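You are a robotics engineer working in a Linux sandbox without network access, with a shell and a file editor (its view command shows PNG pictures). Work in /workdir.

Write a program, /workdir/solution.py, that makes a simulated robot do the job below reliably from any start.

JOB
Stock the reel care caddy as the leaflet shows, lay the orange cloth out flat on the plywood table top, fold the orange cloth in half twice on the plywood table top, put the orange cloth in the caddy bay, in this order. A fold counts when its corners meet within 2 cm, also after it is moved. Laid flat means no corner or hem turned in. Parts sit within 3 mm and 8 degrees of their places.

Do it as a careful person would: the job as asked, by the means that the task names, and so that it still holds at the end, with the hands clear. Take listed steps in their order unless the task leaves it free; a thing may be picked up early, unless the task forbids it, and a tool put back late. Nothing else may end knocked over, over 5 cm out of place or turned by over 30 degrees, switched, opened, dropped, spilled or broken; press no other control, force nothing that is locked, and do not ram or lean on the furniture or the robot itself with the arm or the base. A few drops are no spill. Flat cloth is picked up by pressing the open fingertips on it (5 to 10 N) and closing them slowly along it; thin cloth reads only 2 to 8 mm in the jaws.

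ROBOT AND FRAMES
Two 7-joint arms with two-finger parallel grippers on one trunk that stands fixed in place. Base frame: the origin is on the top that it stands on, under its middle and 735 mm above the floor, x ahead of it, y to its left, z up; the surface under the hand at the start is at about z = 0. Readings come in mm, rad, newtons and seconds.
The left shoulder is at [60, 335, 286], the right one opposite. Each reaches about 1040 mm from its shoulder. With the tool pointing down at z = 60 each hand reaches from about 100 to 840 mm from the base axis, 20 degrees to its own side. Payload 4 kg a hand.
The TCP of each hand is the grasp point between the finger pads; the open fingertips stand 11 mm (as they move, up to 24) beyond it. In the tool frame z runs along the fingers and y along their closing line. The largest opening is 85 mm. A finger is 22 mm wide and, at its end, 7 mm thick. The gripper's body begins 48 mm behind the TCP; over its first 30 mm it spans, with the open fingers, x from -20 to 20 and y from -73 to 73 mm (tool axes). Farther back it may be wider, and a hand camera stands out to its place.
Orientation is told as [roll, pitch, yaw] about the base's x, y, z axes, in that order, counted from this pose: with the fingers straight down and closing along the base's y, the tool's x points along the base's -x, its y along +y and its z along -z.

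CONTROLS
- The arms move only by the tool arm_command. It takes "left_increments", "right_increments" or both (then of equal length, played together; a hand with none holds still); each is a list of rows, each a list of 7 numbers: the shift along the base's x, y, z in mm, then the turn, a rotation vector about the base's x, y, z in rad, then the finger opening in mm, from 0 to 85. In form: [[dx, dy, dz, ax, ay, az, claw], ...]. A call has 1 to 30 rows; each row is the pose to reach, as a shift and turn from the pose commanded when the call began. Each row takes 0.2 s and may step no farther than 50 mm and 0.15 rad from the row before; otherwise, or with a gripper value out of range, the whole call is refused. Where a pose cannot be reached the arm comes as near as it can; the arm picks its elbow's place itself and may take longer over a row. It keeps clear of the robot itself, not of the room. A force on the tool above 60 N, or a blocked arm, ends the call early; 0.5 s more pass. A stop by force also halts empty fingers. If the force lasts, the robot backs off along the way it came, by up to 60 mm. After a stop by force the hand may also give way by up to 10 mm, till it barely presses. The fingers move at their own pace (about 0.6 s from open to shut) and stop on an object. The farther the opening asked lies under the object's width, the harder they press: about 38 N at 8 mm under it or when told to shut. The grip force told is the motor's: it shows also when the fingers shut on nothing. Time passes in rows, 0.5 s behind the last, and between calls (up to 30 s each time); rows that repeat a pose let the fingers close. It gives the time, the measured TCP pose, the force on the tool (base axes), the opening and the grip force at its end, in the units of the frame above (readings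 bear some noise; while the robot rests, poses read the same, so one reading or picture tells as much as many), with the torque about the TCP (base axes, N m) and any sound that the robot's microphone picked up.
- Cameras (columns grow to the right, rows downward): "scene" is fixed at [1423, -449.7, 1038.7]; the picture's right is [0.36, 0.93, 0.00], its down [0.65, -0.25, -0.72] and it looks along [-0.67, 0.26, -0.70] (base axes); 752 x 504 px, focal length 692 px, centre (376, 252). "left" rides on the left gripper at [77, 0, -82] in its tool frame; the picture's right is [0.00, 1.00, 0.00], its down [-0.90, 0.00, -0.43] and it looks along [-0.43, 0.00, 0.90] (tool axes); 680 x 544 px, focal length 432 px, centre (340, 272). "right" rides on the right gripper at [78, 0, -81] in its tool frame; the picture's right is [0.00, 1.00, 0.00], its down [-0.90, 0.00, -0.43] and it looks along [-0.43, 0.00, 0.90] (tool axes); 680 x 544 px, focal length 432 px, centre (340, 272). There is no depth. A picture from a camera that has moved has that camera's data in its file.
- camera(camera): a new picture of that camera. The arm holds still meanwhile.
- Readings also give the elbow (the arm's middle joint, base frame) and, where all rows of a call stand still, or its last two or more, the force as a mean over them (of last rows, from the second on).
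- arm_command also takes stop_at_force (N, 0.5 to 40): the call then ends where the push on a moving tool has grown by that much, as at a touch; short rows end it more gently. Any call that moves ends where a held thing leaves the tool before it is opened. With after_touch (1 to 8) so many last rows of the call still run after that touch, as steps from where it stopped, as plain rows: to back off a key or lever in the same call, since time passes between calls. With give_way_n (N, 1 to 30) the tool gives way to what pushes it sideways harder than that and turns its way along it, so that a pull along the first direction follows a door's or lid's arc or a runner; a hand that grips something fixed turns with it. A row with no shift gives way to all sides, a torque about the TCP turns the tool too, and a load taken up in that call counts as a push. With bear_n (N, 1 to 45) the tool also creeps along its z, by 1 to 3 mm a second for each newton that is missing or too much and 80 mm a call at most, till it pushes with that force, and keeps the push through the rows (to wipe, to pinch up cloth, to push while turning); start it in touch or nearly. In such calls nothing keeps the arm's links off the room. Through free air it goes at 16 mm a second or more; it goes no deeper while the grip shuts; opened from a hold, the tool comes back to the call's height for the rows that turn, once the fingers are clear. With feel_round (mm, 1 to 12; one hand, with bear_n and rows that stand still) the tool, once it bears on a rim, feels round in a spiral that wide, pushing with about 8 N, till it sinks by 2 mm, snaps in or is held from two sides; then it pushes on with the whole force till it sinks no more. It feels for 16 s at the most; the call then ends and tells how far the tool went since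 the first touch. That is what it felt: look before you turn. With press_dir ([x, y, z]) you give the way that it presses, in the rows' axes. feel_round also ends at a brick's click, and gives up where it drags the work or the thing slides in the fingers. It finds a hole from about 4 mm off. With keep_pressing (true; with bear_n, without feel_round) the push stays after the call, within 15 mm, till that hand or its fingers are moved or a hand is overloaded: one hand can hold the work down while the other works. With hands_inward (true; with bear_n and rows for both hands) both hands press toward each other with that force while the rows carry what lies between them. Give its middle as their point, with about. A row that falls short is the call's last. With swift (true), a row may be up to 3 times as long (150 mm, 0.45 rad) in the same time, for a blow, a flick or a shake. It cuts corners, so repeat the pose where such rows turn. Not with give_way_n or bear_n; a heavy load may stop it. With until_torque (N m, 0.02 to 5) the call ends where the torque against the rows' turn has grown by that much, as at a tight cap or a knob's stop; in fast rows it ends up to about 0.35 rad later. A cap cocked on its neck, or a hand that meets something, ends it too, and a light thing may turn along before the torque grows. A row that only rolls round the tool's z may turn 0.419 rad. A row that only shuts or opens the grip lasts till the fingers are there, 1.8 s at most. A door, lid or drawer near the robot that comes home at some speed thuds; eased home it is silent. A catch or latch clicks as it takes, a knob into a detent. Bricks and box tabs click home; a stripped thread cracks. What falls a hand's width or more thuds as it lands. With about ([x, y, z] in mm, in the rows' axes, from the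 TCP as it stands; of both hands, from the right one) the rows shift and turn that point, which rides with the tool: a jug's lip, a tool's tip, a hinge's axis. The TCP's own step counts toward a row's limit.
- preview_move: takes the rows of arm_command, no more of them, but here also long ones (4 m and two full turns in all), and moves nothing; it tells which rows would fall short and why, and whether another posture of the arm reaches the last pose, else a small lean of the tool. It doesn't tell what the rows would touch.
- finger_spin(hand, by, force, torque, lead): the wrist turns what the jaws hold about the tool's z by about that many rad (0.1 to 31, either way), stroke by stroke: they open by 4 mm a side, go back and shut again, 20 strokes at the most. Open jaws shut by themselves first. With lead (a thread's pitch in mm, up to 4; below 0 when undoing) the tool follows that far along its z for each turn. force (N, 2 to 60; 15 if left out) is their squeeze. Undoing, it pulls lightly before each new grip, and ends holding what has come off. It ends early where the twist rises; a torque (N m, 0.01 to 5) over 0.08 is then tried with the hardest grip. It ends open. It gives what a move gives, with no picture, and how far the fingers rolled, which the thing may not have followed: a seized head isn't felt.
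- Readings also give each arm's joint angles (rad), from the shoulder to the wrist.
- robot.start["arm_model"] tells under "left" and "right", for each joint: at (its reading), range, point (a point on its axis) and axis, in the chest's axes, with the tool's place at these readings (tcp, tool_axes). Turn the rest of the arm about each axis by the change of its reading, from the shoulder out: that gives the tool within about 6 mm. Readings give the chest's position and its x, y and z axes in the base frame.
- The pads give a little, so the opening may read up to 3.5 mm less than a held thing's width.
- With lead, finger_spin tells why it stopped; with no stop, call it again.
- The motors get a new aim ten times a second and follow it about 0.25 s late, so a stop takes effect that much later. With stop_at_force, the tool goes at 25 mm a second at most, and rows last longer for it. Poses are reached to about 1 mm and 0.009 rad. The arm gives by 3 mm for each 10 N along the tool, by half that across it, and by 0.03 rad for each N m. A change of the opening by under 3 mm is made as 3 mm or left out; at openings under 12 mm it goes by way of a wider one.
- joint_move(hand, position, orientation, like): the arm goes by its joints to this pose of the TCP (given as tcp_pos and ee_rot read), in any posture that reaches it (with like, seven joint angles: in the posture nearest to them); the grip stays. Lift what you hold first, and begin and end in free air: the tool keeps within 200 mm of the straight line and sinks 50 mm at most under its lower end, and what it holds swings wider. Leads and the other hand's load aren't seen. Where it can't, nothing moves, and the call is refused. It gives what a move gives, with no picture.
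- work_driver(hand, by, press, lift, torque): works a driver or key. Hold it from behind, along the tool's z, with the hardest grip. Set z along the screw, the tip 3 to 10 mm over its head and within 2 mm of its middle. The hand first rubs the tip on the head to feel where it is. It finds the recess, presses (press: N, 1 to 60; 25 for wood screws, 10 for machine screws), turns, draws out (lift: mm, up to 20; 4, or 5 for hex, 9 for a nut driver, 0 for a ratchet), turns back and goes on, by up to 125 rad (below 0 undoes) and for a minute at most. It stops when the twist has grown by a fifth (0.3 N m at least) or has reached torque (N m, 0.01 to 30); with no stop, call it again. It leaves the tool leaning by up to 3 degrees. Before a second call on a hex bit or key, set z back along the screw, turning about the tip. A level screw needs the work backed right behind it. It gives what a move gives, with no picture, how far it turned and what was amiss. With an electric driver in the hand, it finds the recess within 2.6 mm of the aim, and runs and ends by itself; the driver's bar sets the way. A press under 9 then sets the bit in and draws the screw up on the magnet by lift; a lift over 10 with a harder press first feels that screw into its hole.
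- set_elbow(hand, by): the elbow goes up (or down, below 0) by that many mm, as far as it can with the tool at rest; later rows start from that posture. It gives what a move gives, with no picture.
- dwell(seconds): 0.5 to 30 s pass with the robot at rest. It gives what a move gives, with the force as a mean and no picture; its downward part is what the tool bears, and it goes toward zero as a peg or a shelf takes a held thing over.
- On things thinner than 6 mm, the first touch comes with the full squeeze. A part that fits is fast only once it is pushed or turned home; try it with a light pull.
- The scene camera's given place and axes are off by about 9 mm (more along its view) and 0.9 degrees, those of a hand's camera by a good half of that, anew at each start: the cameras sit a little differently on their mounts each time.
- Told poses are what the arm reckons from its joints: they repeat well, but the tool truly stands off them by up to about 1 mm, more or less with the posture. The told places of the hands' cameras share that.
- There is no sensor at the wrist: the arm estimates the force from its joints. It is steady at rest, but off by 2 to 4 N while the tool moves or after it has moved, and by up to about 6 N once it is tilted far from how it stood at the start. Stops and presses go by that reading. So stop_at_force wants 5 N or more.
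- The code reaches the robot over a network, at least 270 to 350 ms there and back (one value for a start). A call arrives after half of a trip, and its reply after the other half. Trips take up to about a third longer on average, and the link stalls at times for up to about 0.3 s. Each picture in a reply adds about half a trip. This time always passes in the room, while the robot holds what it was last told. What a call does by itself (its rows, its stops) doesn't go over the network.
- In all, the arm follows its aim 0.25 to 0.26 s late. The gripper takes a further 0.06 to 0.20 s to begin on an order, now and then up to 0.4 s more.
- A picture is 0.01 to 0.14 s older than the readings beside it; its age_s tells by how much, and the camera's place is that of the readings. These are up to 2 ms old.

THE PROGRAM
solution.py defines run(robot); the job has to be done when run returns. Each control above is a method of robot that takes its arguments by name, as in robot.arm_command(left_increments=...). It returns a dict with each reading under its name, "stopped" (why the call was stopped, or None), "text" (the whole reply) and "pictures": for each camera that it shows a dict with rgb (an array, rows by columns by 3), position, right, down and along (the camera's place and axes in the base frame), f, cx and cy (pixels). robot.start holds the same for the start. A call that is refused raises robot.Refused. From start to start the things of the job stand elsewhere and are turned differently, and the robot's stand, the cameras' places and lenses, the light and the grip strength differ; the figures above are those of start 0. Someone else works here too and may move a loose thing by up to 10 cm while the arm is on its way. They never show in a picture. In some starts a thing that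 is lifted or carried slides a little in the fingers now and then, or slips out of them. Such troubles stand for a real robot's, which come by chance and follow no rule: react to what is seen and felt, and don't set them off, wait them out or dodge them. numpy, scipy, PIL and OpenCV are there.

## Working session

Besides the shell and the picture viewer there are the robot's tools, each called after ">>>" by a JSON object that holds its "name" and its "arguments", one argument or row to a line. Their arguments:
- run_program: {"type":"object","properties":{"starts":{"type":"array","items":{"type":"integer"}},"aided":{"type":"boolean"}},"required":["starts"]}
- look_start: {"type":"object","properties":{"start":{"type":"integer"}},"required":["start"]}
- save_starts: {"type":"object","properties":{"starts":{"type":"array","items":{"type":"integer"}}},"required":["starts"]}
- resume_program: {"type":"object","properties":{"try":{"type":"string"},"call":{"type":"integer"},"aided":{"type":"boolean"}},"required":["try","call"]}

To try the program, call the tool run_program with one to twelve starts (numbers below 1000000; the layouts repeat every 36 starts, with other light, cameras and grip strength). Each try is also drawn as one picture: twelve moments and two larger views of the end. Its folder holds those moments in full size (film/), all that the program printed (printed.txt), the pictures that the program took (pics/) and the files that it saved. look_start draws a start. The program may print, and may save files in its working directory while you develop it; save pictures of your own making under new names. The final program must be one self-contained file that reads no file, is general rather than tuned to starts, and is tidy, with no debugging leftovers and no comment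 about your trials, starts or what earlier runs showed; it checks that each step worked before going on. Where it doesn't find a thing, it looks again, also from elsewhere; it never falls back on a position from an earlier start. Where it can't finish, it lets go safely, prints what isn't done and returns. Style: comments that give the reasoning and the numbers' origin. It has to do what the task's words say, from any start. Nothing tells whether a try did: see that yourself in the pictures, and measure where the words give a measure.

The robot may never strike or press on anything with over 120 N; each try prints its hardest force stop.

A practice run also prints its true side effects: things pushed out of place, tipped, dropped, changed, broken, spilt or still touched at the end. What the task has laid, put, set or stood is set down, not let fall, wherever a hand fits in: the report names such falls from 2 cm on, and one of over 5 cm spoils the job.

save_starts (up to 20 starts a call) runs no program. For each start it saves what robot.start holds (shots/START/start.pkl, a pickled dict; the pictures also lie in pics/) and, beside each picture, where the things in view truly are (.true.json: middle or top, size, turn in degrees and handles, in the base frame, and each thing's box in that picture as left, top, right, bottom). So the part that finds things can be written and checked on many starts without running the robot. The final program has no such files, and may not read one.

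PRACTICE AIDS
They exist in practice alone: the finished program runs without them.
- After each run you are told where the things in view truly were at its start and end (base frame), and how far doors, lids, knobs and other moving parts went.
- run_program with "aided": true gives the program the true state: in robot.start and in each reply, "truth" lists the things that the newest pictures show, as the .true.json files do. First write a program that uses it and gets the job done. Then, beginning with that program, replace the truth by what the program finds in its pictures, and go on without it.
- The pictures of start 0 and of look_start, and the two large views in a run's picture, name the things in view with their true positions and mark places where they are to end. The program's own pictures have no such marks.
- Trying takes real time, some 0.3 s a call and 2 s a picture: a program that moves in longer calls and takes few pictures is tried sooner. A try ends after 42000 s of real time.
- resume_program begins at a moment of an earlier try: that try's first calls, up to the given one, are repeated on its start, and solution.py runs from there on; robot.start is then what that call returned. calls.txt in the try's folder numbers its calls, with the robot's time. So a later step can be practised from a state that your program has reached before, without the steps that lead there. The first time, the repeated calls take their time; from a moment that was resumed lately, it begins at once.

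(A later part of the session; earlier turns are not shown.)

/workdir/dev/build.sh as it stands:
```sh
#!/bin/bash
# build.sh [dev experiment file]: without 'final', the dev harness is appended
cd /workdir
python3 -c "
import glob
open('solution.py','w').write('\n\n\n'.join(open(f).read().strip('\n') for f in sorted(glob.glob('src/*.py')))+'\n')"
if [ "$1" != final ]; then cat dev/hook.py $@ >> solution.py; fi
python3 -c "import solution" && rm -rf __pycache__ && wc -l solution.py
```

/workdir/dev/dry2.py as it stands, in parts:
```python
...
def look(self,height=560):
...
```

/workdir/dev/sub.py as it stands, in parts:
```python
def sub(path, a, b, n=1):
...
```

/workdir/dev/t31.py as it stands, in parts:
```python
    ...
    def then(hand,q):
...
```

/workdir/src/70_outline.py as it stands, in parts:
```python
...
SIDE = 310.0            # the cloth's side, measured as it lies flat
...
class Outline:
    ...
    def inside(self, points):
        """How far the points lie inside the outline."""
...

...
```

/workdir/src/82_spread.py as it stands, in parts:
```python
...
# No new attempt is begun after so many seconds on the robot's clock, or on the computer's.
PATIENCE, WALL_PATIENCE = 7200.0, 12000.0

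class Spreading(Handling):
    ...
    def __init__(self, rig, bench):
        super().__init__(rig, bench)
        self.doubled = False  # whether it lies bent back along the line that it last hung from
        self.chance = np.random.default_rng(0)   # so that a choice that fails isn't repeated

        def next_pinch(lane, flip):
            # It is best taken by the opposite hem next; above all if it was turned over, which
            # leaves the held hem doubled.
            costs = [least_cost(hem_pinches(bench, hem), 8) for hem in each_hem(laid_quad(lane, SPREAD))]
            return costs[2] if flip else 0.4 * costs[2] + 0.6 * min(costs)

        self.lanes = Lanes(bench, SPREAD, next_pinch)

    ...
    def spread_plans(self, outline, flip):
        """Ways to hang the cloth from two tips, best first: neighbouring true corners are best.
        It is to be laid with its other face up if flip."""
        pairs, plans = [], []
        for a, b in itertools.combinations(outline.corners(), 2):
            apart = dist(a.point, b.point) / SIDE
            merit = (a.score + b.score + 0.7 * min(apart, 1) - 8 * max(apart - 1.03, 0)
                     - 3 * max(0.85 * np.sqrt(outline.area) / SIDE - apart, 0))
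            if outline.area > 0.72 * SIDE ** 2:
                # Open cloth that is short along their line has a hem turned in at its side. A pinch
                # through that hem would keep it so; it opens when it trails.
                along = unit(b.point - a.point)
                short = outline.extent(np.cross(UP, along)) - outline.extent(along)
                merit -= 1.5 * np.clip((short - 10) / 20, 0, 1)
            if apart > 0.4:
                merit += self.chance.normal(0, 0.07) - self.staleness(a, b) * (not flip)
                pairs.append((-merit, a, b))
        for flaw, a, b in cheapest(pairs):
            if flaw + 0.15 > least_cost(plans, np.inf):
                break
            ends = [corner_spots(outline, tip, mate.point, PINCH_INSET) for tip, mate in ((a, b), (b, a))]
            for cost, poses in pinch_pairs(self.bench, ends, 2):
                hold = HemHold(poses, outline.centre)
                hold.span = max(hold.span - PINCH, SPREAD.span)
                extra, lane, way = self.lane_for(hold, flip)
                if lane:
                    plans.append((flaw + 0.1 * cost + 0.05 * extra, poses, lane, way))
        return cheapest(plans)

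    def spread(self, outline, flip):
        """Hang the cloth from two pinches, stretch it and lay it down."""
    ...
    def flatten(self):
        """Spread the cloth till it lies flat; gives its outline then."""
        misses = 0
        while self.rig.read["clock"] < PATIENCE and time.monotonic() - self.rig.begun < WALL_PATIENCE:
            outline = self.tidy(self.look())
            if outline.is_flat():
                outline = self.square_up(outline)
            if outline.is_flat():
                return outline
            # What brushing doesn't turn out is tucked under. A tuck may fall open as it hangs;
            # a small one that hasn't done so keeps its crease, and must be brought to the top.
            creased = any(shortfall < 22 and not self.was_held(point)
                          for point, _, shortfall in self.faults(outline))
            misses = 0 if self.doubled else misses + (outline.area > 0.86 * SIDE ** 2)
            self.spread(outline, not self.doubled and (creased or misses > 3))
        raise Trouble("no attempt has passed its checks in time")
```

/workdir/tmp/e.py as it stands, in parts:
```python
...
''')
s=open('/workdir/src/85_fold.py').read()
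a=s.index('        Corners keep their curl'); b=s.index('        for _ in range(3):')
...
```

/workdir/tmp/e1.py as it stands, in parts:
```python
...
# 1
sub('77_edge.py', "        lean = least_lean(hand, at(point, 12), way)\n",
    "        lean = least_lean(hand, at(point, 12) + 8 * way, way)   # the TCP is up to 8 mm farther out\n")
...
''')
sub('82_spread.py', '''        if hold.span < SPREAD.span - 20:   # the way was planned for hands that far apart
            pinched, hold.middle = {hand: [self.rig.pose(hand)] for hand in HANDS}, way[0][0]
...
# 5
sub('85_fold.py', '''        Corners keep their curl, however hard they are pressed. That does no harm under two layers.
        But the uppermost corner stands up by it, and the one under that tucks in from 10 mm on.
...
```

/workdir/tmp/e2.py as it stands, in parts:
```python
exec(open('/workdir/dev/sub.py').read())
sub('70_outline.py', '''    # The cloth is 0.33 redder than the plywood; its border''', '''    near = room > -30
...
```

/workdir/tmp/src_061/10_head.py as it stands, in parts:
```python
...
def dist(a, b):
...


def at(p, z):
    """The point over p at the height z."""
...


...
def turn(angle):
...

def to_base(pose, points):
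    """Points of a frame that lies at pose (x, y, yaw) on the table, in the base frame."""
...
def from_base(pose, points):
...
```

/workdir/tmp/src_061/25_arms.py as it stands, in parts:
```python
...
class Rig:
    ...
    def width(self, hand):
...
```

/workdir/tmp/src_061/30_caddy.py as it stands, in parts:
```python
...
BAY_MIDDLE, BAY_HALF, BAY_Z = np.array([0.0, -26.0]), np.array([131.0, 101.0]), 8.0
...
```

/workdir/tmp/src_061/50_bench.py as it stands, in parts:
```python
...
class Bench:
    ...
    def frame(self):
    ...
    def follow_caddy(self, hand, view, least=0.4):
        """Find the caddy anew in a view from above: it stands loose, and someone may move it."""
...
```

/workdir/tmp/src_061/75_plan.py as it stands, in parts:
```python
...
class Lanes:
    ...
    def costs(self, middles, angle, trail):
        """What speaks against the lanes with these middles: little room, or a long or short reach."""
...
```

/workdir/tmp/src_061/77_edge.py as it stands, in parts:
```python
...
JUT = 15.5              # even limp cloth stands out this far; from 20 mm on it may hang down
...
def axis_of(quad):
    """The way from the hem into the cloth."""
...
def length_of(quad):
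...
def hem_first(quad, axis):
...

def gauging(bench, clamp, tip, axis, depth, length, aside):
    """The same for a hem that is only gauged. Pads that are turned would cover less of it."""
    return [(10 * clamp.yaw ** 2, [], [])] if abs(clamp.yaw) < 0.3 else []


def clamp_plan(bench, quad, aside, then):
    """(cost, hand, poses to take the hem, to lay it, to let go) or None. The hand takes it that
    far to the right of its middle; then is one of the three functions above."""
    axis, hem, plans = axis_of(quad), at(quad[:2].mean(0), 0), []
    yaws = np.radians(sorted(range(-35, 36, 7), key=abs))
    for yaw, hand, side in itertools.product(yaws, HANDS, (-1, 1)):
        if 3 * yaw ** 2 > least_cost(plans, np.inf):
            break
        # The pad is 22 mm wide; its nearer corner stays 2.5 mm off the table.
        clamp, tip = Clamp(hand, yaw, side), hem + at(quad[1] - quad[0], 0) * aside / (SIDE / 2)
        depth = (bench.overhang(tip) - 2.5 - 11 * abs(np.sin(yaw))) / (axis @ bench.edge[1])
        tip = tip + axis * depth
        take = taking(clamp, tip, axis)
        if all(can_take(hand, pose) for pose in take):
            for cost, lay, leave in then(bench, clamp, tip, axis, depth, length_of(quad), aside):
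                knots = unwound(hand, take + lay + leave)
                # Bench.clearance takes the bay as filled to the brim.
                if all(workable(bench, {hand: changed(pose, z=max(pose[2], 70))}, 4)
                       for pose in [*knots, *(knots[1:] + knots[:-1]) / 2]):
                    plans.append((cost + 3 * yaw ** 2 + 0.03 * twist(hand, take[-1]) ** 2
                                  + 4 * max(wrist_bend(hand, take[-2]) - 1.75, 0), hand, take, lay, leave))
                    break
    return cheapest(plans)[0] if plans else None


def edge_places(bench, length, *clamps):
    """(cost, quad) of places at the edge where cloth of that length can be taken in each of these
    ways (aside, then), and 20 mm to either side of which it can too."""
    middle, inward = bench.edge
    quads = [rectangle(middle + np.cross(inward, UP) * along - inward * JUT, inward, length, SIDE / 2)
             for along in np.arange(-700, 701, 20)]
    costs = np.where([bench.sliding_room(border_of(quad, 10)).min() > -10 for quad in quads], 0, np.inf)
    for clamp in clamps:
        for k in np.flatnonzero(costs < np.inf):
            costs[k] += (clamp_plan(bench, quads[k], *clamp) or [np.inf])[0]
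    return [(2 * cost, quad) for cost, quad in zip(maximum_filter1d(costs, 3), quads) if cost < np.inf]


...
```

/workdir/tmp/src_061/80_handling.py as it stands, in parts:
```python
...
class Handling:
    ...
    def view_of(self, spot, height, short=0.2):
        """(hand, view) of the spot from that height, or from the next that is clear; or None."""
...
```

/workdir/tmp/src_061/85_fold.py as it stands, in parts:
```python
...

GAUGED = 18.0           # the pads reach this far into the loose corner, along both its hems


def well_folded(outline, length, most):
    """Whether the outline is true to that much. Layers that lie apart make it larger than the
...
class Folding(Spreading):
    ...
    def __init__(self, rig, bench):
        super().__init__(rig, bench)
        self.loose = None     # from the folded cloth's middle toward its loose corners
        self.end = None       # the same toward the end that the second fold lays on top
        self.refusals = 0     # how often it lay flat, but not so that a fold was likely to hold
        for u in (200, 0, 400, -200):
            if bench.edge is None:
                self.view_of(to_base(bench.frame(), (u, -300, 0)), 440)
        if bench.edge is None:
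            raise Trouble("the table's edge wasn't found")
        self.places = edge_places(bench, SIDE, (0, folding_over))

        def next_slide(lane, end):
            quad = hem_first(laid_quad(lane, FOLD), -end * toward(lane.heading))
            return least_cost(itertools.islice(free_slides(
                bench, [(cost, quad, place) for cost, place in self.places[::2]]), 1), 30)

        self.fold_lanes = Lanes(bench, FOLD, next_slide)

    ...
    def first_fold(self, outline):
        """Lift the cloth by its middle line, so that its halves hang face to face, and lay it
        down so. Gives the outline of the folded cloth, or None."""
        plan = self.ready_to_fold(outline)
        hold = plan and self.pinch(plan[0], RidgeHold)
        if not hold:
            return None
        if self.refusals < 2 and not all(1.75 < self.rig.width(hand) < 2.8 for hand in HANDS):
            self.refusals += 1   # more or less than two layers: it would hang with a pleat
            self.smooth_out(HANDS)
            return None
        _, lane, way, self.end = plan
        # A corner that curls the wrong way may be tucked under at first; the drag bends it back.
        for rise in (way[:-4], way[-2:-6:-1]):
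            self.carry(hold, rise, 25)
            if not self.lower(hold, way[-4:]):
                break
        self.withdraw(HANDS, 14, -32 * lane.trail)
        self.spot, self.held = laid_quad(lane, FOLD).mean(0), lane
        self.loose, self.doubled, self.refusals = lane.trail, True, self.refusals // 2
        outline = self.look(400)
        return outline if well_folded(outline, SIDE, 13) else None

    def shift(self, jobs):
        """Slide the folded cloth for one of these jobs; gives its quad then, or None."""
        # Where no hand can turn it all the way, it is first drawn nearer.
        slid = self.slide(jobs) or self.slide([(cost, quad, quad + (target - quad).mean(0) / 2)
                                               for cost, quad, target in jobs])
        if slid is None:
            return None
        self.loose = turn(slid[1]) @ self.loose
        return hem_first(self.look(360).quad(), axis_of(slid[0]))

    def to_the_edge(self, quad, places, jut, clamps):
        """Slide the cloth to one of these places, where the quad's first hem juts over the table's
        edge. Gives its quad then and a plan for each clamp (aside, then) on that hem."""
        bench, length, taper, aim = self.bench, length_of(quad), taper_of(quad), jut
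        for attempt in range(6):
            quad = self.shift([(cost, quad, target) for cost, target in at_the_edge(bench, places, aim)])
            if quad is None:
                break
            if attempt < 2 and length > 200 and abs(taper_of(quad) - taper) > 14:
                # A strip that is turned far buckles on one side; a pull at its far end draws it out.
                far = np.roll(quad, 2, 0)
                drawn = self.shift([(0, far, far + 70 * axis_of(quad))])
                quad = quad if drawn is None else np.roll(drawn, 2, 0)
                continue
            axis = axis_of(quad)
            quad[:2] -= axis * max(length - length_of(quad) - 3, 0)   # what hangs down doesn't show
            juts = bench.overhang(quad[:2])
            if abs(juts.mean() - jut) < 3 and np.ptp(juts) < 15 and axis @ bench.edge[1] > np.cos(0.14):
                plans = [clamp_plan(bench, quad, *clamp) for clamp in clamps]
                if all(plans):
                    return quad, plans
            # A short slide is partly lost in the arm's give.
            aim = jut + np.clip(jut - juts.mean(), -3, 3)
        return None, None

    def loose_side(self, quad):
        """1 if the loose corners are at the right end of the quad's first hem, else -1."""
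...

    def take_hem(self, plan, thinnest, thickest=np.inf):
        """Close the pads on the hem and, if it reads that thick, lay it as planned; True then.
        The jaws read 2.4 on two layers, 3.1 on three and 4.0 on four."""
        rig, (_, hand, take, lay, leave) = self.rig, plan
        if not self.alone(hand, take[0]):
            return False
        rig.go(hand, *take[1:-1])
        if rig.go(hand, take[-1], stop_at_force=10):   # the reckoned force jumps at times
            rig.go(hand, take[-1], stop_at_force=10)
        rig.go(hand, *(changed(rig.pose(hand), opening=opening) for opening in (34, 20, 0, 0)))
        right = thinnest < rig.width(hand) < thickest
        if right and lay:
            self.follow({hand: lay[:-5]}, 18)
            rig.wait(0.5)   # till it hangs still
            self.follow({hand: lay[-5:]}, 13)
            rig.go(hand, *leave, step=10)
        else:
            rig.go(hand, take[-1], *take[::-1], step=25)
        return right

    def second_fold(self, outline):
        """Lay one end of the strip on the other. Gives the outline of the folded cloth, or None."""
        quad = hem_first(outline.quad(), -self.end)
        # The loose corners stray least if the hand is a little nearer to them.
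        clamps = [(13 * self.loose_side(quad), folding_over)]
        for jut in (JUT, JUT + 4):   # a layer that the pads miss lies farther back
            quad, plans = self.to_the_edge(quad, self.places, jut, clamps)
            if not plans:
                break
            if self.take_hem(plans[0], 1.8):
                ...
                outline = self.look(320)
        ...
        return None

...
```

```bash
cd /workdir; grep -n "def inside" -A8 src/70_outline.py; grep -n "def extent" -A5 src/70_outline.py
cat > tmp/ed_062.py <<'EOF'
exec(open('/workdir/dev/sub.py').read())

# --- side hem only when a spread from open cloth has not helped
sub('82_spread.py', '''        self.chance = np.random''', '''        self.stalls = 0       # how many times in a row it has lain open, but not flat
        self.chance = np.random''')
sub('82_spread.py', '''            if outline.area > 0.72 * SIDE ** 2:
                # Open cloth that is short along their line has a hem turned in at its side. A pinch
                # through that hem would keep it so; it opens when it trails.
''', '''            if self.stalls > 1:
                # Open cloth that stays short along their line has a hem turned in at its side. A pinch
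                # through that hem would keep it so; it opens when it trails.
''')
sub('82_spread.py', '''        misses = 0
        while''', '''        misses = self.stalls = 0
        while''')
sub('82_spread.py', '''            self.spread(outline, not self.doubled and (creased''', '''            self.stalls = self.stalls + 1 if outline.area > 0.72 * SIDE ** 2 else 0
            self.spread(outline, not self.doubled and (creased''')

# --- no gauge
sub('85_fold.py', '''GAUGED = 18.0           # the pads reach this far into the loose corner, along both its hems
''', '''DENT = 7.5              # a corner that is tucked in leaves a dent at least this deep in the outline
''')
sub('85_fold.py', '''        return outline if well_folded(outline, SIDE, 13) else None
''', '''        # The loose hems must lie out all along, and neither end may be narrowed by a pleat.
        quad = hem_first(outline.quad(), -self.loose)
        sound = (outline.inside(np.linspace(*quad[:2], 50)).min() > -DENT
                 and min(dist(quad[0], quad[3]), dist(quad[1], quad[2])) > SIDE / 2 - 2.8)
        return outline if sound and well_folded(outline, SIDE, 13) else None
''')
sub('85_fold.py', '''        self.refusals = 0     # how often''', '''        self.slid_to = None   # its outline after the last slide
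        self.refusals = 0     # how often''')
sub('85_fold.py', '''        self.loose = turn(slid[1]) @ self.loose
        return hem_first(self.look(360).quad(), axis_of(slid[0]))
''', '''        self.loose, self.slid_to = turn(slid[1]) @ self.loose, self.look(360)
        return hem_first(self.slid_to.quad(), axis_of(slid[0]))
''')
sub('85_fold.py', '''    def to_the_edge(self, quad, places, jut, clamps):''', '''    def to_the_edge(self, quad, places, jut, clamp):''')
sub('85_fold.py', '''edge. Gives its quad then and a plan for each clamp (aside, then) on that hem."""''',
    '''edge. Gives its quad then and the plan for that clamp (aside, then) on that hem."""''')
sub('85_fold.py', '''                plans = [clamp_plan(bench, quad, *clamp) for clamp in clamps]
                if all(plans):
                    return quad, plans
''', '''                plan = clamp_plan(bench, quad, *clamp)
                if plan:
                    return quad, plan
''')
sub('85_fold.py', '''    def take_hem(self, plan, thinnest, thickest=np.inf):''', '''    def take_hem(self, plan, thinnest):''')
sub('85_fold.py', '''        right = thinnest < rig.width(hand) < thickest
        if right and lay:
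''', '''        whole = rig.width(hand) > thinnest
        if whole:
''')
sub('85_fold.py', '''        return right
''', '''        return whole

    def lay_from_the_edge(self, quad, places, clamp, thinnest):
        """Slide the cloth to the edge, take all layers of its first hem and lay it; True then."""
        for jut in (JUT, JUT + 4):   # a layer that the pads miss lies farther back
            quad, plan = self.to_the_edge(quad, places, jut, clamp)
            if not plan:
                break
            far_corner = quad[[2 if self.loose_side(quad) > 0 else 3]]
            if length_of(quad) > 200 and self.slid_to.inside(far_corner).min() < -DENT:
                break   # it has tucked in on the way, and the second fold would hide that
            if self.take_hem(plan, thinnest):
                return True
            quad = hem_first(self.look(360).quad(), axis_of(quad))
        return False
''')
s = open('/workdir/src/85_fold.py').read()
i = s.index('        clamps = [(13 * self.loose_side(quad), folding_over)]')
s = s[:i] + '''        if not self.lay_from_the_edge(quad, self.places, (13 * self.loose_side(quad), folding_over), 1.8):
            return None
        self.spot = self.spot + self.bench.edge[1] * SIDE / 4
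        outline = self.look(320)
        return outline if well_folded(outline, SIDE / 2, 18) else None

    def stow(self, outline):
        """Carry the cloth by the side where all four layers end, and lay it in the bay."""
        bench, quad = self.bench, hem_first(outline.quad(), -self.loose)
        self.loose = self.loose + bench.edge[1]
        seen = self.view_of(to_base(bench.frame(), (0, 40, 0)), 360)
        if seen:
            bench.follow_caddy(*seen, 0.24)   # the containers hide much of the rack now
        clamp = 13 * self.loose_side(quad), into_bay
        if not self.lay_from_the_edge(quad, edge_places(bench, SIDE / 2, clamp), clamp, 3.55):
            return False
        self.spot = to_base(bench.frame(), at(BAY_MIDDLE, 0))
        outline = self.look(320)
        local = from_base(bench.frame(), outline.border)[:, :2] - BAY_MIDDLE
        return (np.abs(local) < BAY_HALF + 6).all() and well_folded(outline, SIDE / 2, 19)
'''
open('/workdir/src/85_fold.py', 'w').write(s)

s = open('/workdir/src/77_edge.py').read()
i, j = s.index('def gauging('), s.index('def clamp_plan(')
s = s[:i] + s[j:]
open('/workdir/src/77_edge.py', 'w').write(s)
sub('77_edge.py', 'then is one of the three functions above', 'then is one of the two functions above')
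sub('77_edge.py', '''def edge_places(bench, length, *clamps):
    """(cost, quad) of places at the edge where cloth of that length can be taken in each of these
    ways (aside, then), and 20 mm to either side of which it can too."""''', '''def edge_places(bench, length, clamp):
    """(cost, quad) of places at the edge where cloth of that length can be taken in that way
    (aside, then), and 20 mm to either side of which it can too."""''')
sub('77_edge.py', '''    for clamp in clamps:
        for k in np.flatnonzero(costs < np.inf):
            costs[k] += (clamp_plan(bench, quads[k], *clamp) or [np.inf])[0]
''', '''    for k in np.flatnonzero(costs < np.inf):
        costs[k] = (clamp_plan(bench, quads[k], *clamp) or [np.inf])[0]
''')
EOF
python3 tmp/ed_062.py; awk 'length>109' src/*.py; python3 dev/unused.py; cat dev/dry2.py
```

```text
34:    def inside(self, points):
35-        """How far the points lie inside the outline."""
36-        index = (points - self.origin)[..., 1::-1]
37-        return map_coordinates(self.depth, index.reshape(-1, 2).T, order=1,
38-                               mode="nearest").reshape(index.shape[:-1])
39-
40-    def extent(self, way):
41-        """How wide it is that way. Each side has a quarter of the border, so stray tips don't count."""
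42-        return np.ptp(np.percentile(self.border @ way, [12.5, 87.5]))
40:    def extent(self, way):
41-        """How wide it is that way. Each side has a quarter of the border, so stray tips don't count."""
42-        return np.ptp(np.percentile(self.border @ way, [12.5, 87.5]))
43-
44-    def corners(self):
45-        """The outline's tips. A true corner is sharp and square, between straight hems; or it
local folding_over {'bench'}
local lead {'lane'}
local awkwardness {'lane', 'drape'}
"""dry2.py start...: the cloth pipeline against a mock robot and a kinematic cloth"""
exec(open('/workdir/dev/mock.py').read())
exec(open('/workdir/dev/maps.py').read().split('\n',1)[1])
exec(open('/workdir/src/90_run.py').read())
_rep=Mock.rep
def rep(s):
    r=_rep(s)
    for h in HANDS: r[h+'_elbow']=[0,0,900]; r[h+'_joint angles']=[0]*7; r[h+'_gripper_width']=max(s.w[h],4.0)
    return r
Mock.rep=rep
G={}
def draw(q,c): poly(G['b'],G['im'],q,c,1)
def timed(owner,name):
    f=owner[name] if isinstance(owner,dict) else getattr(owner,name)
    def g(*a,**k):
        t=time.process_time(); c=G['m'].clock; r=f(*a,**k); print('  %s cpu %.1f sim %.0f'%(name,time.process_time()-t,G['m'].clock-c), '-> None' if r is None and name[0]!='_' else ''); return r
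    owner.__setitem__(name,g) if isinstance(owner,dict) else setattr(owner,name,g)
def view_of_(self,spot,height,short=0.2):
    hand=nearer_hand(spot)
    for height in range(height,601,40):
        pose=overlook(hand,spot,height,short)
        if pose is not None and self.bench.clearance(hand,pose)>15 and self.alone(hand,pose): return None
    print('!! no view of',spot)
Handling.view_of=view_of_
def look(self,height=560):
    ol=polygon(np.array([at(p,2) for p in G['q']])); self.spot=ol.centre; self.view_of(self.spot,height); return ol
Handling.look=look
_ti=Outline.turned_in
def ti(self):
    r=_ti(self)
    if r==[] and G['spreads']<int(os.environ.get('N',1)): return [(self.quad()[0],unit(self.centre-self.quad()[0]),24)]
    return r
Outline.turned_in=ti
rng=np.random.default_rng(int(os.environ.get('SEED',0)))
def jitter(q,mm,rad): c=q.mean(0); return (q-c)@turn(rng.normal(0,rad)).T+c+at(rng.normal(0,mm,2),0)
_lay=Spreading.lay
def lay(self,hold,way,lane):
    _lay(self,hold,way,lane); G['spreads']+=1; q=laid_quad(lane,SPREAD)
    if self.doubled: q[:2]+=lane.trail*45
    G['q']=jitter(q,6,0.04); draw(G['q'],(0,140,255)); print('  laid',lane,self.doubled, 'lead %.2f awk %.1f'%(hold.lead(lane),hold.awkwardness(lane,SPREAD)))
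Spreading.lay=lay
_fp=fold_plan
def fold_plan(*a):
    G['plan']=r=_fp(*a); return r
_pinch=Handling.pinch
def pinch(self,poses,kind=Hold):
    r=_pinch(self,poses,kind); print('  pinch',*[p[:2].round() for p in poses.values()])
    if kind is RidgeHold: lane=G['plan'][1]; G['q']=jitter(laid_quad(lane,FOLD),3,0.02); draw(G['q'],(0,160,0)); print('  fold lane',lane,'end',G['plan'][3])
    return r
Handling.pinch=pinch
_slide=Handling.slide
def slide(self,jobs):
    r=_slide(self,jobs)
    if r: G['q']=jitter(r[0],2.5,0.03); draw(G['q'],(255,0,255)); print('  slid to',r[0].mean(0),'turn %.2f'%r[1])
    return r
Handling.slide=slide
_sp=slide_plan
def slide_plan(b,jobs):
    r=_sp(b,jobs)
    if r: cv2.polylines(G['im'],[np.array([px(b,p[:3]) for p in r[1]])],False,(255,0,255),1); print('  slide',r[0],len(r[1]),'lean %.2f'%max(np.hypot(*p[4:6]) for p in r[1]))
    return r
def curls(self,quad):
    for c in quad: self.view_of(c+20*unit(quad.mean(0)-c),240,0.1); print('  curl view z %.0f'%camera_height(self.rig.pose(nearer_hand(c))),end='')
    pat=os.environ.get('BAD','').split(','); pat=pat[min(self.refusals,len(pat)-1)]
    names=[('n' if (c-quad.mean(0))[0]<0 else 'f')+('l' if (c-quad.mean(0))[1]>0 else 'r') for c in quad]
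    r=np.array([13.0*(n in pat.split('+')) for n in names]); print('  curls',names,r); return r
Handling.curls=curls
_bf=Folding.take_hem
def bf(self,plan,*th):
    r=_bf(self,plan,*th); q=G['q']
    if r and plan[3]:
        G['q']=rectangle(q[:2].mean(0)+axis_of(q)*SIDE/2,axis_of(q),SIDE/2,SIDE/2) if th[0]<2 else to_base(self.bench.frame(),rectangle(at(BAY_MIDDLE-[77,0],0),toward(0),155,155)); draw(G['q'],(255,0,0))
    return r
Folding.take_hem=bf
_te=Folding.to_the_edge
def te(self,*a):
    r=_te(self,*a)
    for c in r[1] or []: print('  clamp %.1f'%c[0],c[1],'take',c[2][-1],'u %.0f'%from_base(self.bench.frame(),r[0][:2].mean(0))[0],'loose',self.loose); cv2.polylines(G['im'],[np.array([px(self.bench,p[:3]) for p in c[2]+c[3]+c[4]])],False,(0,0,0),1)
    return r
Folding.to_the_edge=te
_mv=Rig.move
def mv(self,ways,*a,**k):
    for h,w in ways.items():
        for q in w:
            if not can_take(h,q) and os.environ.get('V'): print('!! cannot take',h,q,sys._getframe(1).f_code.co_name,sys._getframe(2).f_code.co_name)
    return _mv(self,ways,*a,**k)
Rig.move=mv
for o,n in ((Folding,'__init__'),(Spreading,'spread_plans'),(Spreading,'drag'),(Spreading,'tidy'),(Folding,'first_fold'),(Folding,'second_fold'),(Folding,'stow'),(globals(),'fold_places'),(globals(),'fold_plan'),(globals(),'edge_places')): timed(o,n)
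Rig.raise_elbow=lambda *a:None
PATIENCE=900; ims=[]
for s in sys.argv[1:]:
    d='runs/009_start'+s; mount,b=state_of(d); b.edge=None; print('==',s,b.frame())
    b.edge=to_base(b.frame(),(200,-400,0)),toward(b.frame()[2]+np.pi/2)
    G.update(spreads=0,b=b,im=canvas(b),m=Mock()); rig=Rig(G['m'])
    t=[x for x in pic_of(sorted(glob.glob(d+'/c*.pkl'))[-1])['truth'] if x['name']=='orange cloth']
    c=to_base(b.frame(),(370,-60,0)); G['q']=jitter(rectangle(c-toward(0)*110,toward(0),220,270),30,1.0); draw(G['q'],(80,80,80))
    steps=list(STEPS)
    try: put_cloth_away(rig,b,steps)
    except Trouble as e: print('TROUBLE',e)
    print('steps left',steps,'clock %.0f'%G['m'].clock,'calls',G['m'].n); ims.append(G['im'])
show(ims)
```

```bash
cd /workdir; sed -i 's/for c in r\[1\] or \[\]:/for c in [r[1]] if r[1] else []:/' dev/dry2.py
(SEED=1 N=1 timeout 500 python3 dev/dry2.py 0 15 > tmp/d0.txt 2>&1 &) ; SEED=1 N=1 timeout 500 python3 dev/dry2.py 5 31 > tmp/d5.txt 2>&1; sleep 5; grep -v "curl view" tmp/d0.txt | tail -60; grep -v "curl view" tmp/d5.txt | tail -60
```

```text
  first_fold cpu 4.0 sim 37 -> None
  tidy cpu 0.0 sim 0 
  spread_plans cpu 1.7 sim 0 
  pinch [790.  74.] [ 793. -173.]
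  laid Lane(middle=array([930., -70.,   0.]), heading=np.float64(-1.5707963267948966), trail=array([-1., -0.,  0.])) False lead 0.49 awk 0.0
  tidy cpu 0.0 sim 0 
  fold_plan cpu 2.5 sim 0 
  pinch [792.  76.] [ 784. -210.]
  fold lane Lane(middle=array([790., -50.,   0.]), heading=np.float64(-1.5707963267948966), trail=array([-1., -0.,  0.])) end [ 0. -1.  0.]
  first_fold cpu 3.3 sim 63 
  slide right 16 lean 0.00
  slid to [ 685.1  -262.93    0.  ] turn 0.01
  clamp 0.4 right take [ 645.25 -430.03    6.66   -0.38    0.6     1.24   50.  ] u 223 loose [-1.   -0.01  0.  ]
  second_fold cpu 0.5 sim 43 
  edge_places cpu 0.8 sim 0 
  slide right 23 lean 0.00
  slid to [ 505.11 -340.45    0.  ] turn 1.65
  clamp 0.1 right take [ 488.7  -429.56    6.95   -0.11    0.19    1.35   50.  ] u 60 loose [-0.91 -1.08  0.  ]
  stow cpu 1.5 sim 60 
steps left [] clock 410 calls 135
== 15 [ 313.28 -104.03   -0.79]
  edge_places cpu 0.3 sim 0 
  __init__ cpu 0.5 sim 0 
  tidy cpu 0.0 sim 0 
  spread_plans cpu 8.3 sim 0 
  pinch [ 537. -284.] [ 359. -389.]
  laid Lane(middle=array([ 450., -530.,    0.]), heading=np.float64(-0.5235987755982988), trail=array([ 0.5 ,  0.87, -0.  ])) False lead 0.25 awk 0.3
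  tidy cpu 0.0 sim 0 
  fold_plan cpu 2.3 sim 0 
  pinch [ 400. -346.] [ 653. -465.]
  fold lane Lane(middle=array([ 550., -370.,    0.]), heading=np.float64(-1.0471975511965976), trail=array([ 0.87,  0.5 , -0.  ])) end [ 0.5  -0.87  0.  ]
  first_fold cpu 2.8 sim 40 -> None
  tidy cpu 0.0 sim 0 
  spread_plans cpu 2.1 sim 0 
  pinch [ 592. -201.] [ 721. -413.]
  laid Lane(middle=array([ 610., -310.,    0.]), heading=np.float64(-0.7853981633974483), trail=array([-0.71, -0.71,  0.  ])) False lead 0.49 awk 0.1
  tidy cpu 0.0 sim 0 
  fold_plan cpu 2.2 sim 0 
  pinch [ 407. -318.] [ 602. -511.]
  fold lane Lane(middle=array([ 510., -390.,    0.]), heading=np.float64(-0.2617993877991494), trail=array([-0.26, -0.97,  0.  ])) end [-0.97  0.26 -0.  ]
  first_fold cpu 2.6 sim 33 -> None
  tidy cpu 0.0 sim 0 
  spread_plans cpu 2.2 sim 0 
  pinch [ 392. -359.] [ 629. -424.]
  laid Lane(middle=array([ 610., -310.,    0.]), heading=np.float64(-0.7853981633974483), trail=array([-0.71, -0.71,  0.  ])) False lead 0.25 awk 0.0
  tidy cpu 0.0 sim 0 
  fold_plan cpu 0.6 sim 0 
  pinch [ 415. -317.] [ 610. -510.]
  fold lane Lane(middle=array([ 510., -390.,    0.]), heading=np.float64(-0.2617993877991494), trail=array([-0.26, -0.97,  0.  ])) end [-0.97  0.26 -0.  ]
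  first_fold cpu 1.2 sim 59 
  slide right 16 lean 0.00
  slid to [ 425.24 -585.4     0.  ] turn 1.03
  clamp 0.0 right take [ 312.9  -708.63    6.95   -0.91    1.1     0.81   50.  ] u 418 loose [ 0.7  -0.72  0.  ]
  second_fold cpu 0.5 sim 44 
  edge_places cpu 0.3 sim 0 
  slide right 22 lean 0.00
  slid to [ 370.34 -640.11    0.  ] turn -1.55
  clamp 0.0 right take [ 313.62 -709.58    6.95   -0.86    1.05    0.86   50.  ] u 419 loose [ 0.02 -1.4   0.  ]
  stow cpu 1.0 sim 60 
steps left [] clock 422 calls 140
  slid to [ 595.01 -340.08    0.  ] turn -1.56
  clamp 0.1 right take [ 593.43 -428.92    6.95   -0.18    0.27    1.33   50.  ] u 189 loose [ 1.03 -0.98  0.  ]
  stow cpu 1.3 sim 60 
steps left [] clock 409 calls 134
== 31 [ 276.51 -209.03   -0.79]
  edge_places cpu 0.4 sim 0 
  __init__ cpu 0.6 sim 0 
  tidy cpu 0.0 sim 0 
  spread_plans cpu 6.5 sim 0 
  pinch [ 450. -372.] [ 372. -556.]
  laid Lane(middle=array([ 430., -530.,    0.]), heading=np.float64(-1.0471975511965976), trail=array([ 0.87,  0.5 , -0.  ])) False lead 0.25 awk 0.8
  tidy cpu 0.0 sim 0 
  fold_plan cpu 9.1 sim 0 -> None
  fold_plan cpu 9.0 sim 0 -> None
  fold_plan cpu 3.8 sim 0 
  fold_plan cpu 3.9 sim 0 
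  fold_places cpu 17.1 sim 0 
  slide right 4 lean 0.00
  slid to [ 544.57 -462.27    0.  ] turn -0.13
  fold_plan cpu 10.7 sim 0 -> None
  fold_plan cpu 11.3 sim 0 -> None
  fold_plan cpu 1.3 sim 0 
  fold_plan cpu 2.5 sim 0 
  fold_places cpu 15.5 sim 0 
  slide right 4 lean 0.00
  slid to [ 546.19 -460.61    0.  ] turn 0.13
  fold_plan cpu 2.6 sim 0 
  pinch [ 457. -348.] [ 627. -571.]
  fold lane Lane(middle=array([ 490., -510.,    0.]), heading=np.float64(-0.7853981633974483), trail=array([ 0.71,  0.71, -0.  ])) end [ 0.71 -0.71  0.  ]
  first_fold cpu 55.9 sim 61 -> None
  tidy cpu 0.0 sim 0 
  spread_plans cpu 1.7 sim 0 
  pinch [ 490. -333.] [ 669. -507.]
  laid Lane(middle=array([ 590., -390.,    0.]), heading=np.float64(-0.7853981633974483), trail=array([-0.71, -0.71,  0.  ])) False lead 0.25 awk 1.3
  tidy cpu 0.0 sim 0 
  fold_plan cpu 1.0 sim 0 
  pinch [ 387. -390.] [ 583. -588.]
  fold lane Lane(middle=array([ 470., -530.,    0.]), heading=np.float64(-0.5235987755982988), trail=array([-0.5 , -0.87,  0.  ])) end [-0.87  0.5  -0.  ]
  first_fold cpu 1.4 sim 33 -> None
  tidy cpu 0.0 sim 0 
  spread_plans cpu 4.3 sim 0 
  pinch [ 357. -469.] [ 579. -595.]
  laid Lane(middle=array([ 590., -370.,    0.]), heading=np.float64(-0.7853981633974483), trail=array([-0.71, -0.71,  0.  ])) False lead 0.25 awk 1.0
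  tidy cpu 0.0 sim 0 
  fold_plan cpu 0.9 sim 0 
  pinch [ 397. -373.] [ 597. -563.]
  fold lane Lane(middle=array([ 490., -490.,    0.]), heading=np.float64(-0.2617993877991494), trail=array([-0.26, -0.97,  0.  ])) end [-0.97  0.26 -0.  ]
  first_fold cpu 1.6 sim 63 
  slide right 16 lean 0.00
  slid to [ 346.94 -647.78    0.  ] turn 1.06
  clamp 0.5 right take [ 232.02 -770.57    6.66   -1.06    1.25    0.58   50.  ] u 361 loose [ 0.72 -0.7   0.  ]
  second_fold cpu 0.6 sim 45 
  edge_places cpu 2.6 sim 0 
  slide right 22 lean 0.00
  slid to [ 164.84 -575.33    0.  ] turn -1.60
  slide right 3 lean 0.00
  slid to [ 166.97 -573.21    0.  ] turn 0.00
  clamp 0.4 right take [ 113.43 -648.33    6.99   -0.79    0.96    0.96   50.  ] u 182 loose [-0.03 -1.42  0.  ]
  stow cpu 3.5 sim 74 
steps left [] clock 461 calls 157
```

```bash
cd /workdir; sed -i 's/^PATIENCE, WALL_PATIENCE = 7200.0, 12000.0/PATIENCE, WALL_PATIENCE = 7200.0, 14000.0/' src/82_spread.py; dev/build.sh final; python3 -c "
import ast,sys; s=open('solution.py').read(); ast.parse(s); print(len(s.splitlines()))
import importlib.util as u; sp=u.spec_from_file_location('s','solution.py'); m=u.module_from_spec(sp); sp.loader.exec_module(m); print(m.WALL_PATIENCE)"; grep -n "print(\|open(\|GAUG\|gaug\|truth" solution.py; python3 -m pyflakes solution.py 2>&1 | head; rm -rf tmp/src_062; cp -r src tmp/src_062; cp solution.py tmp/solution_062.py; diff tmp/solution_061.py solution.py | head -220
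```

```text
2779 solution.py
2779
14000.0
2777:        print(f"Not done: {', '.join(steps)} ({trouble})")
python3.13: No module named pyflakes
1460a1461,1464
>     def extent(self, way):
>         """How wide it is that way. Each side has a quarter of the border, so stray tips don't count."""
>         return np.ptp(np.percentile(self.border @ way, [12.5, 87.5]))
> 
2114,2118d2117
< def gauging(bench, clamp, tip, axis, depth, length, aside):
<     """The same for a hem that is only gauged. Pads that are turned would cover less of it."""
<     return [(10 * clamp.yaw ** 2, [], [])] if abs(clamp.yaw) < 0.3 else []
< 
< 
2121c2120
<     far to the right of its middle; then is one of the three functions above."""
---
>     far to the right of its middle; then is one of the two functions above."""
2144,2146c2143,2145
< def edge_places(bench, length, *clamps):
<     """(cost, quad) of places at the edge where cloth of that length can be taken in each of these
<     ways (aside, then), and 20 mm to either side of which it can too."""
---
> def edge_places(bench, length, clamp):
>     """(cost, quad) of places at the edge where cloth of that length can be taken in that way
>     (aside, then), and 20 mm to either side of which it can too."""
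2151,2153c2150,2151
<     for clamp in clamps:
<         for k in np.flatnonzero(costs < np.inf):
<             costs[k] += (clamp_plan(bench, quads[k], *clamp) or [np.inf])[0]
---
>     for k in np.flatnonzero(costs < np.inf):
>         costs[k] = (clamp_plan(bench, quads[k], *clamp) or [np.inf])[0]
2344c2342
< PATIENCE, WALL_PATIENCE = 7200.0, 12000.0
---
> PATIENCE, WALL_PATIENCE = 7200.0, 14000.0
2352a2351
>         self.stalls = 0       # how many times in a row it has lain open, but not flat
2401a2401,2406
>             if self.stalls > 1:
>                 # Open cloth that stays short along their line has a hem turned in at its side. A pinch
>                 # through that hem would keep it so; it opens when it trails.
>                 along = unit(b.point - a.point)
>                 short = outline.extent(np.cross(UP, along)) - outline.extent(along)
>                 merit -= 1.5 * np.clip((short - 10) / 20, 0, 1)
2526c2531
<         misses = 0
---
>         misses = self.stalls = 0
2537a2543
>             self.stalls = self.stalls + 1 if outline.area > 0.72 * SIDE ** 2 else 0
2544c2550
< GAUGED = 18.0           # the pads reach this far into the loose corner, along both its hems
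---
> DENT = 7.5              # a corner that is tucked in leaves a dent at least this deep in the outline
2561a2568
>         self.slid_to = None   # its outline after the last slide
2625c2632,2636
<         return outline if well_folded(outline, SIDE, 13) else None
---
>         # The loose hems must lie out all along, and neither end may be narrowed by a pleat.
>         quad = hem_first(outline.quad(), -self.loose)
>         sound = (outline.inside(np.linspace(*quad[:2], 50)).min() > -DENT
>                  and min(dist(quad[0], quad[3]), dist(quad[1], quad[2])) > SIDE / 2 - 2.8)
>         return outline if sound and well_folded(outline, SIDE, 13) else None
2634,2635c2645,2646
<         self.loose = turn(slid[1]) @ self.loose
<         return hem_first(self.look(360).quad(), axis_of(slid[0]))
---
>         self.loose, self.slid_to = turn(slid[1]) @ self.loose, self.look(360)
>         return hem_first(self.slid_to.quad(), axis_of(slid[0]))
2637c2648
<     def to_the_edge(self, quad, places, jut, clamps):
---
>     def to_the_edge(self, quad, places, jut, clamp):
2639c2650
<         edge. Gives its quad then and a plan for each clamp (aside, then) on that hem."""
---
>         edge. Gives its quad then and the plan for that clamp (aside, then) on that hem."""
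2655,2657c2666,2668
<                 plans = [clamp_plan(bench, quad, *clamp) for clamp in clamps]
<                 if all(plans):
<                     return quad, plans
---
>                 plan = clamp_plan(bench, quad, *clamp)
>                 if plan:
>                     return quad, plan
2666c2677
<     def take_hem(self, plan, thinnest, thickest=np.inf):
---
>     def take_hem(self, plan, thinnest):
2676,2677c2687,2688
<         right = thinnest < rig.width(hand) < thickest
<         if right and lay:
---
>         whole = rig.width(hand) > thinnest
>         if whole:
2684c2695,2709
<         return right
---
>         return whole
> 
>     def lay_from_the_edge(self, quad, places, clamp, thinnest):
>         """Slide the cloth to the edge, take all layers of its first hem and lay it; True then."""
>         for jut in (JUT, JUT + 4):   # a layer that the pads miss lies farther back
>             quad, plan = self.to_the_edge(quad, places, jut, clamp)
>             if not plan:
>                 break
>             far_corner = quad[[2 if self.loose_side(quad) > 0 else 3]]
>             if length_of(quad) > 200 and self.slid_to.inside(far_corner).min() < -DENT:
>                 break   # it has tucked in on the way, and the second fold would hide that
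>             if self.take_hem(plan, thinnest):
>                 return True
>             quad = hem_first(self.look(360).quad(), axis_of(quad))
>         return False
2690,2700c2715,2719
<         clamps = [(13 * self.loose_side(quad), folding_over)]
<         for jut in (JUT, JUT + 4):   # a layer that the pads miss lies farther back
<             quad, plans = self.to_the_edge(quad, self.places, jut, clamps)
<             if not plans:
<                 break
<             if self.take_hem(plans[0], 1.8):
<                 self.spot = self.spot + self.bench.edge[1] * SIDE / 4
<                 outline = self.look(320)
<                 return outline if well_folded(outline, SIDE / 2, 18) else None
<             quad = hem_first(self.look(360).quad(), axis_of(quad))
<         return None
---
>         if not self.lay_from_the_edge(quad, self.places, (13 * self.loose_side(quad), folding_over), 1.8):
>             return None
>         self.spot = self.spot + self.bench.edge[1] * SIDE / 4
>         outline = self.look(320)
>         return outline if well_folded(outline, SIDE / 2, 18) else None
2703,2704c2722
<         """Carry the cloth by the side where all four layers end, and lay it in the bay. No picture
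<         shows the inner corners: they meet if the pads find just four layers at the loose corner."""
---
>         """Carry the cloth by the side where all four layers end, and lay it in the bay."""
2710,2713c2728,2729
<         side = self.loose_side(quad)
<         clamps = [(side * (SIDE / 4 + 11 - GAUGED), gauging), (side * 13, into_bay)]
<         _, plans = self.to_the_edge(quad, edge_places(bench, SIDE / 2, *clamps), GAUGED + 1.5, clamps)
<         if not (plans and self.take_hem(plans[0], 3.65, 4.65) and self.take_hem(plans[1], 3.55)):
---
>         clamp = 13 * self.loose_side(quad), into_bay
>         if not self.lay_from_the_edge(quad, edge_places(bench, SIDE / 2, clamp), clamp, 3.55):
```

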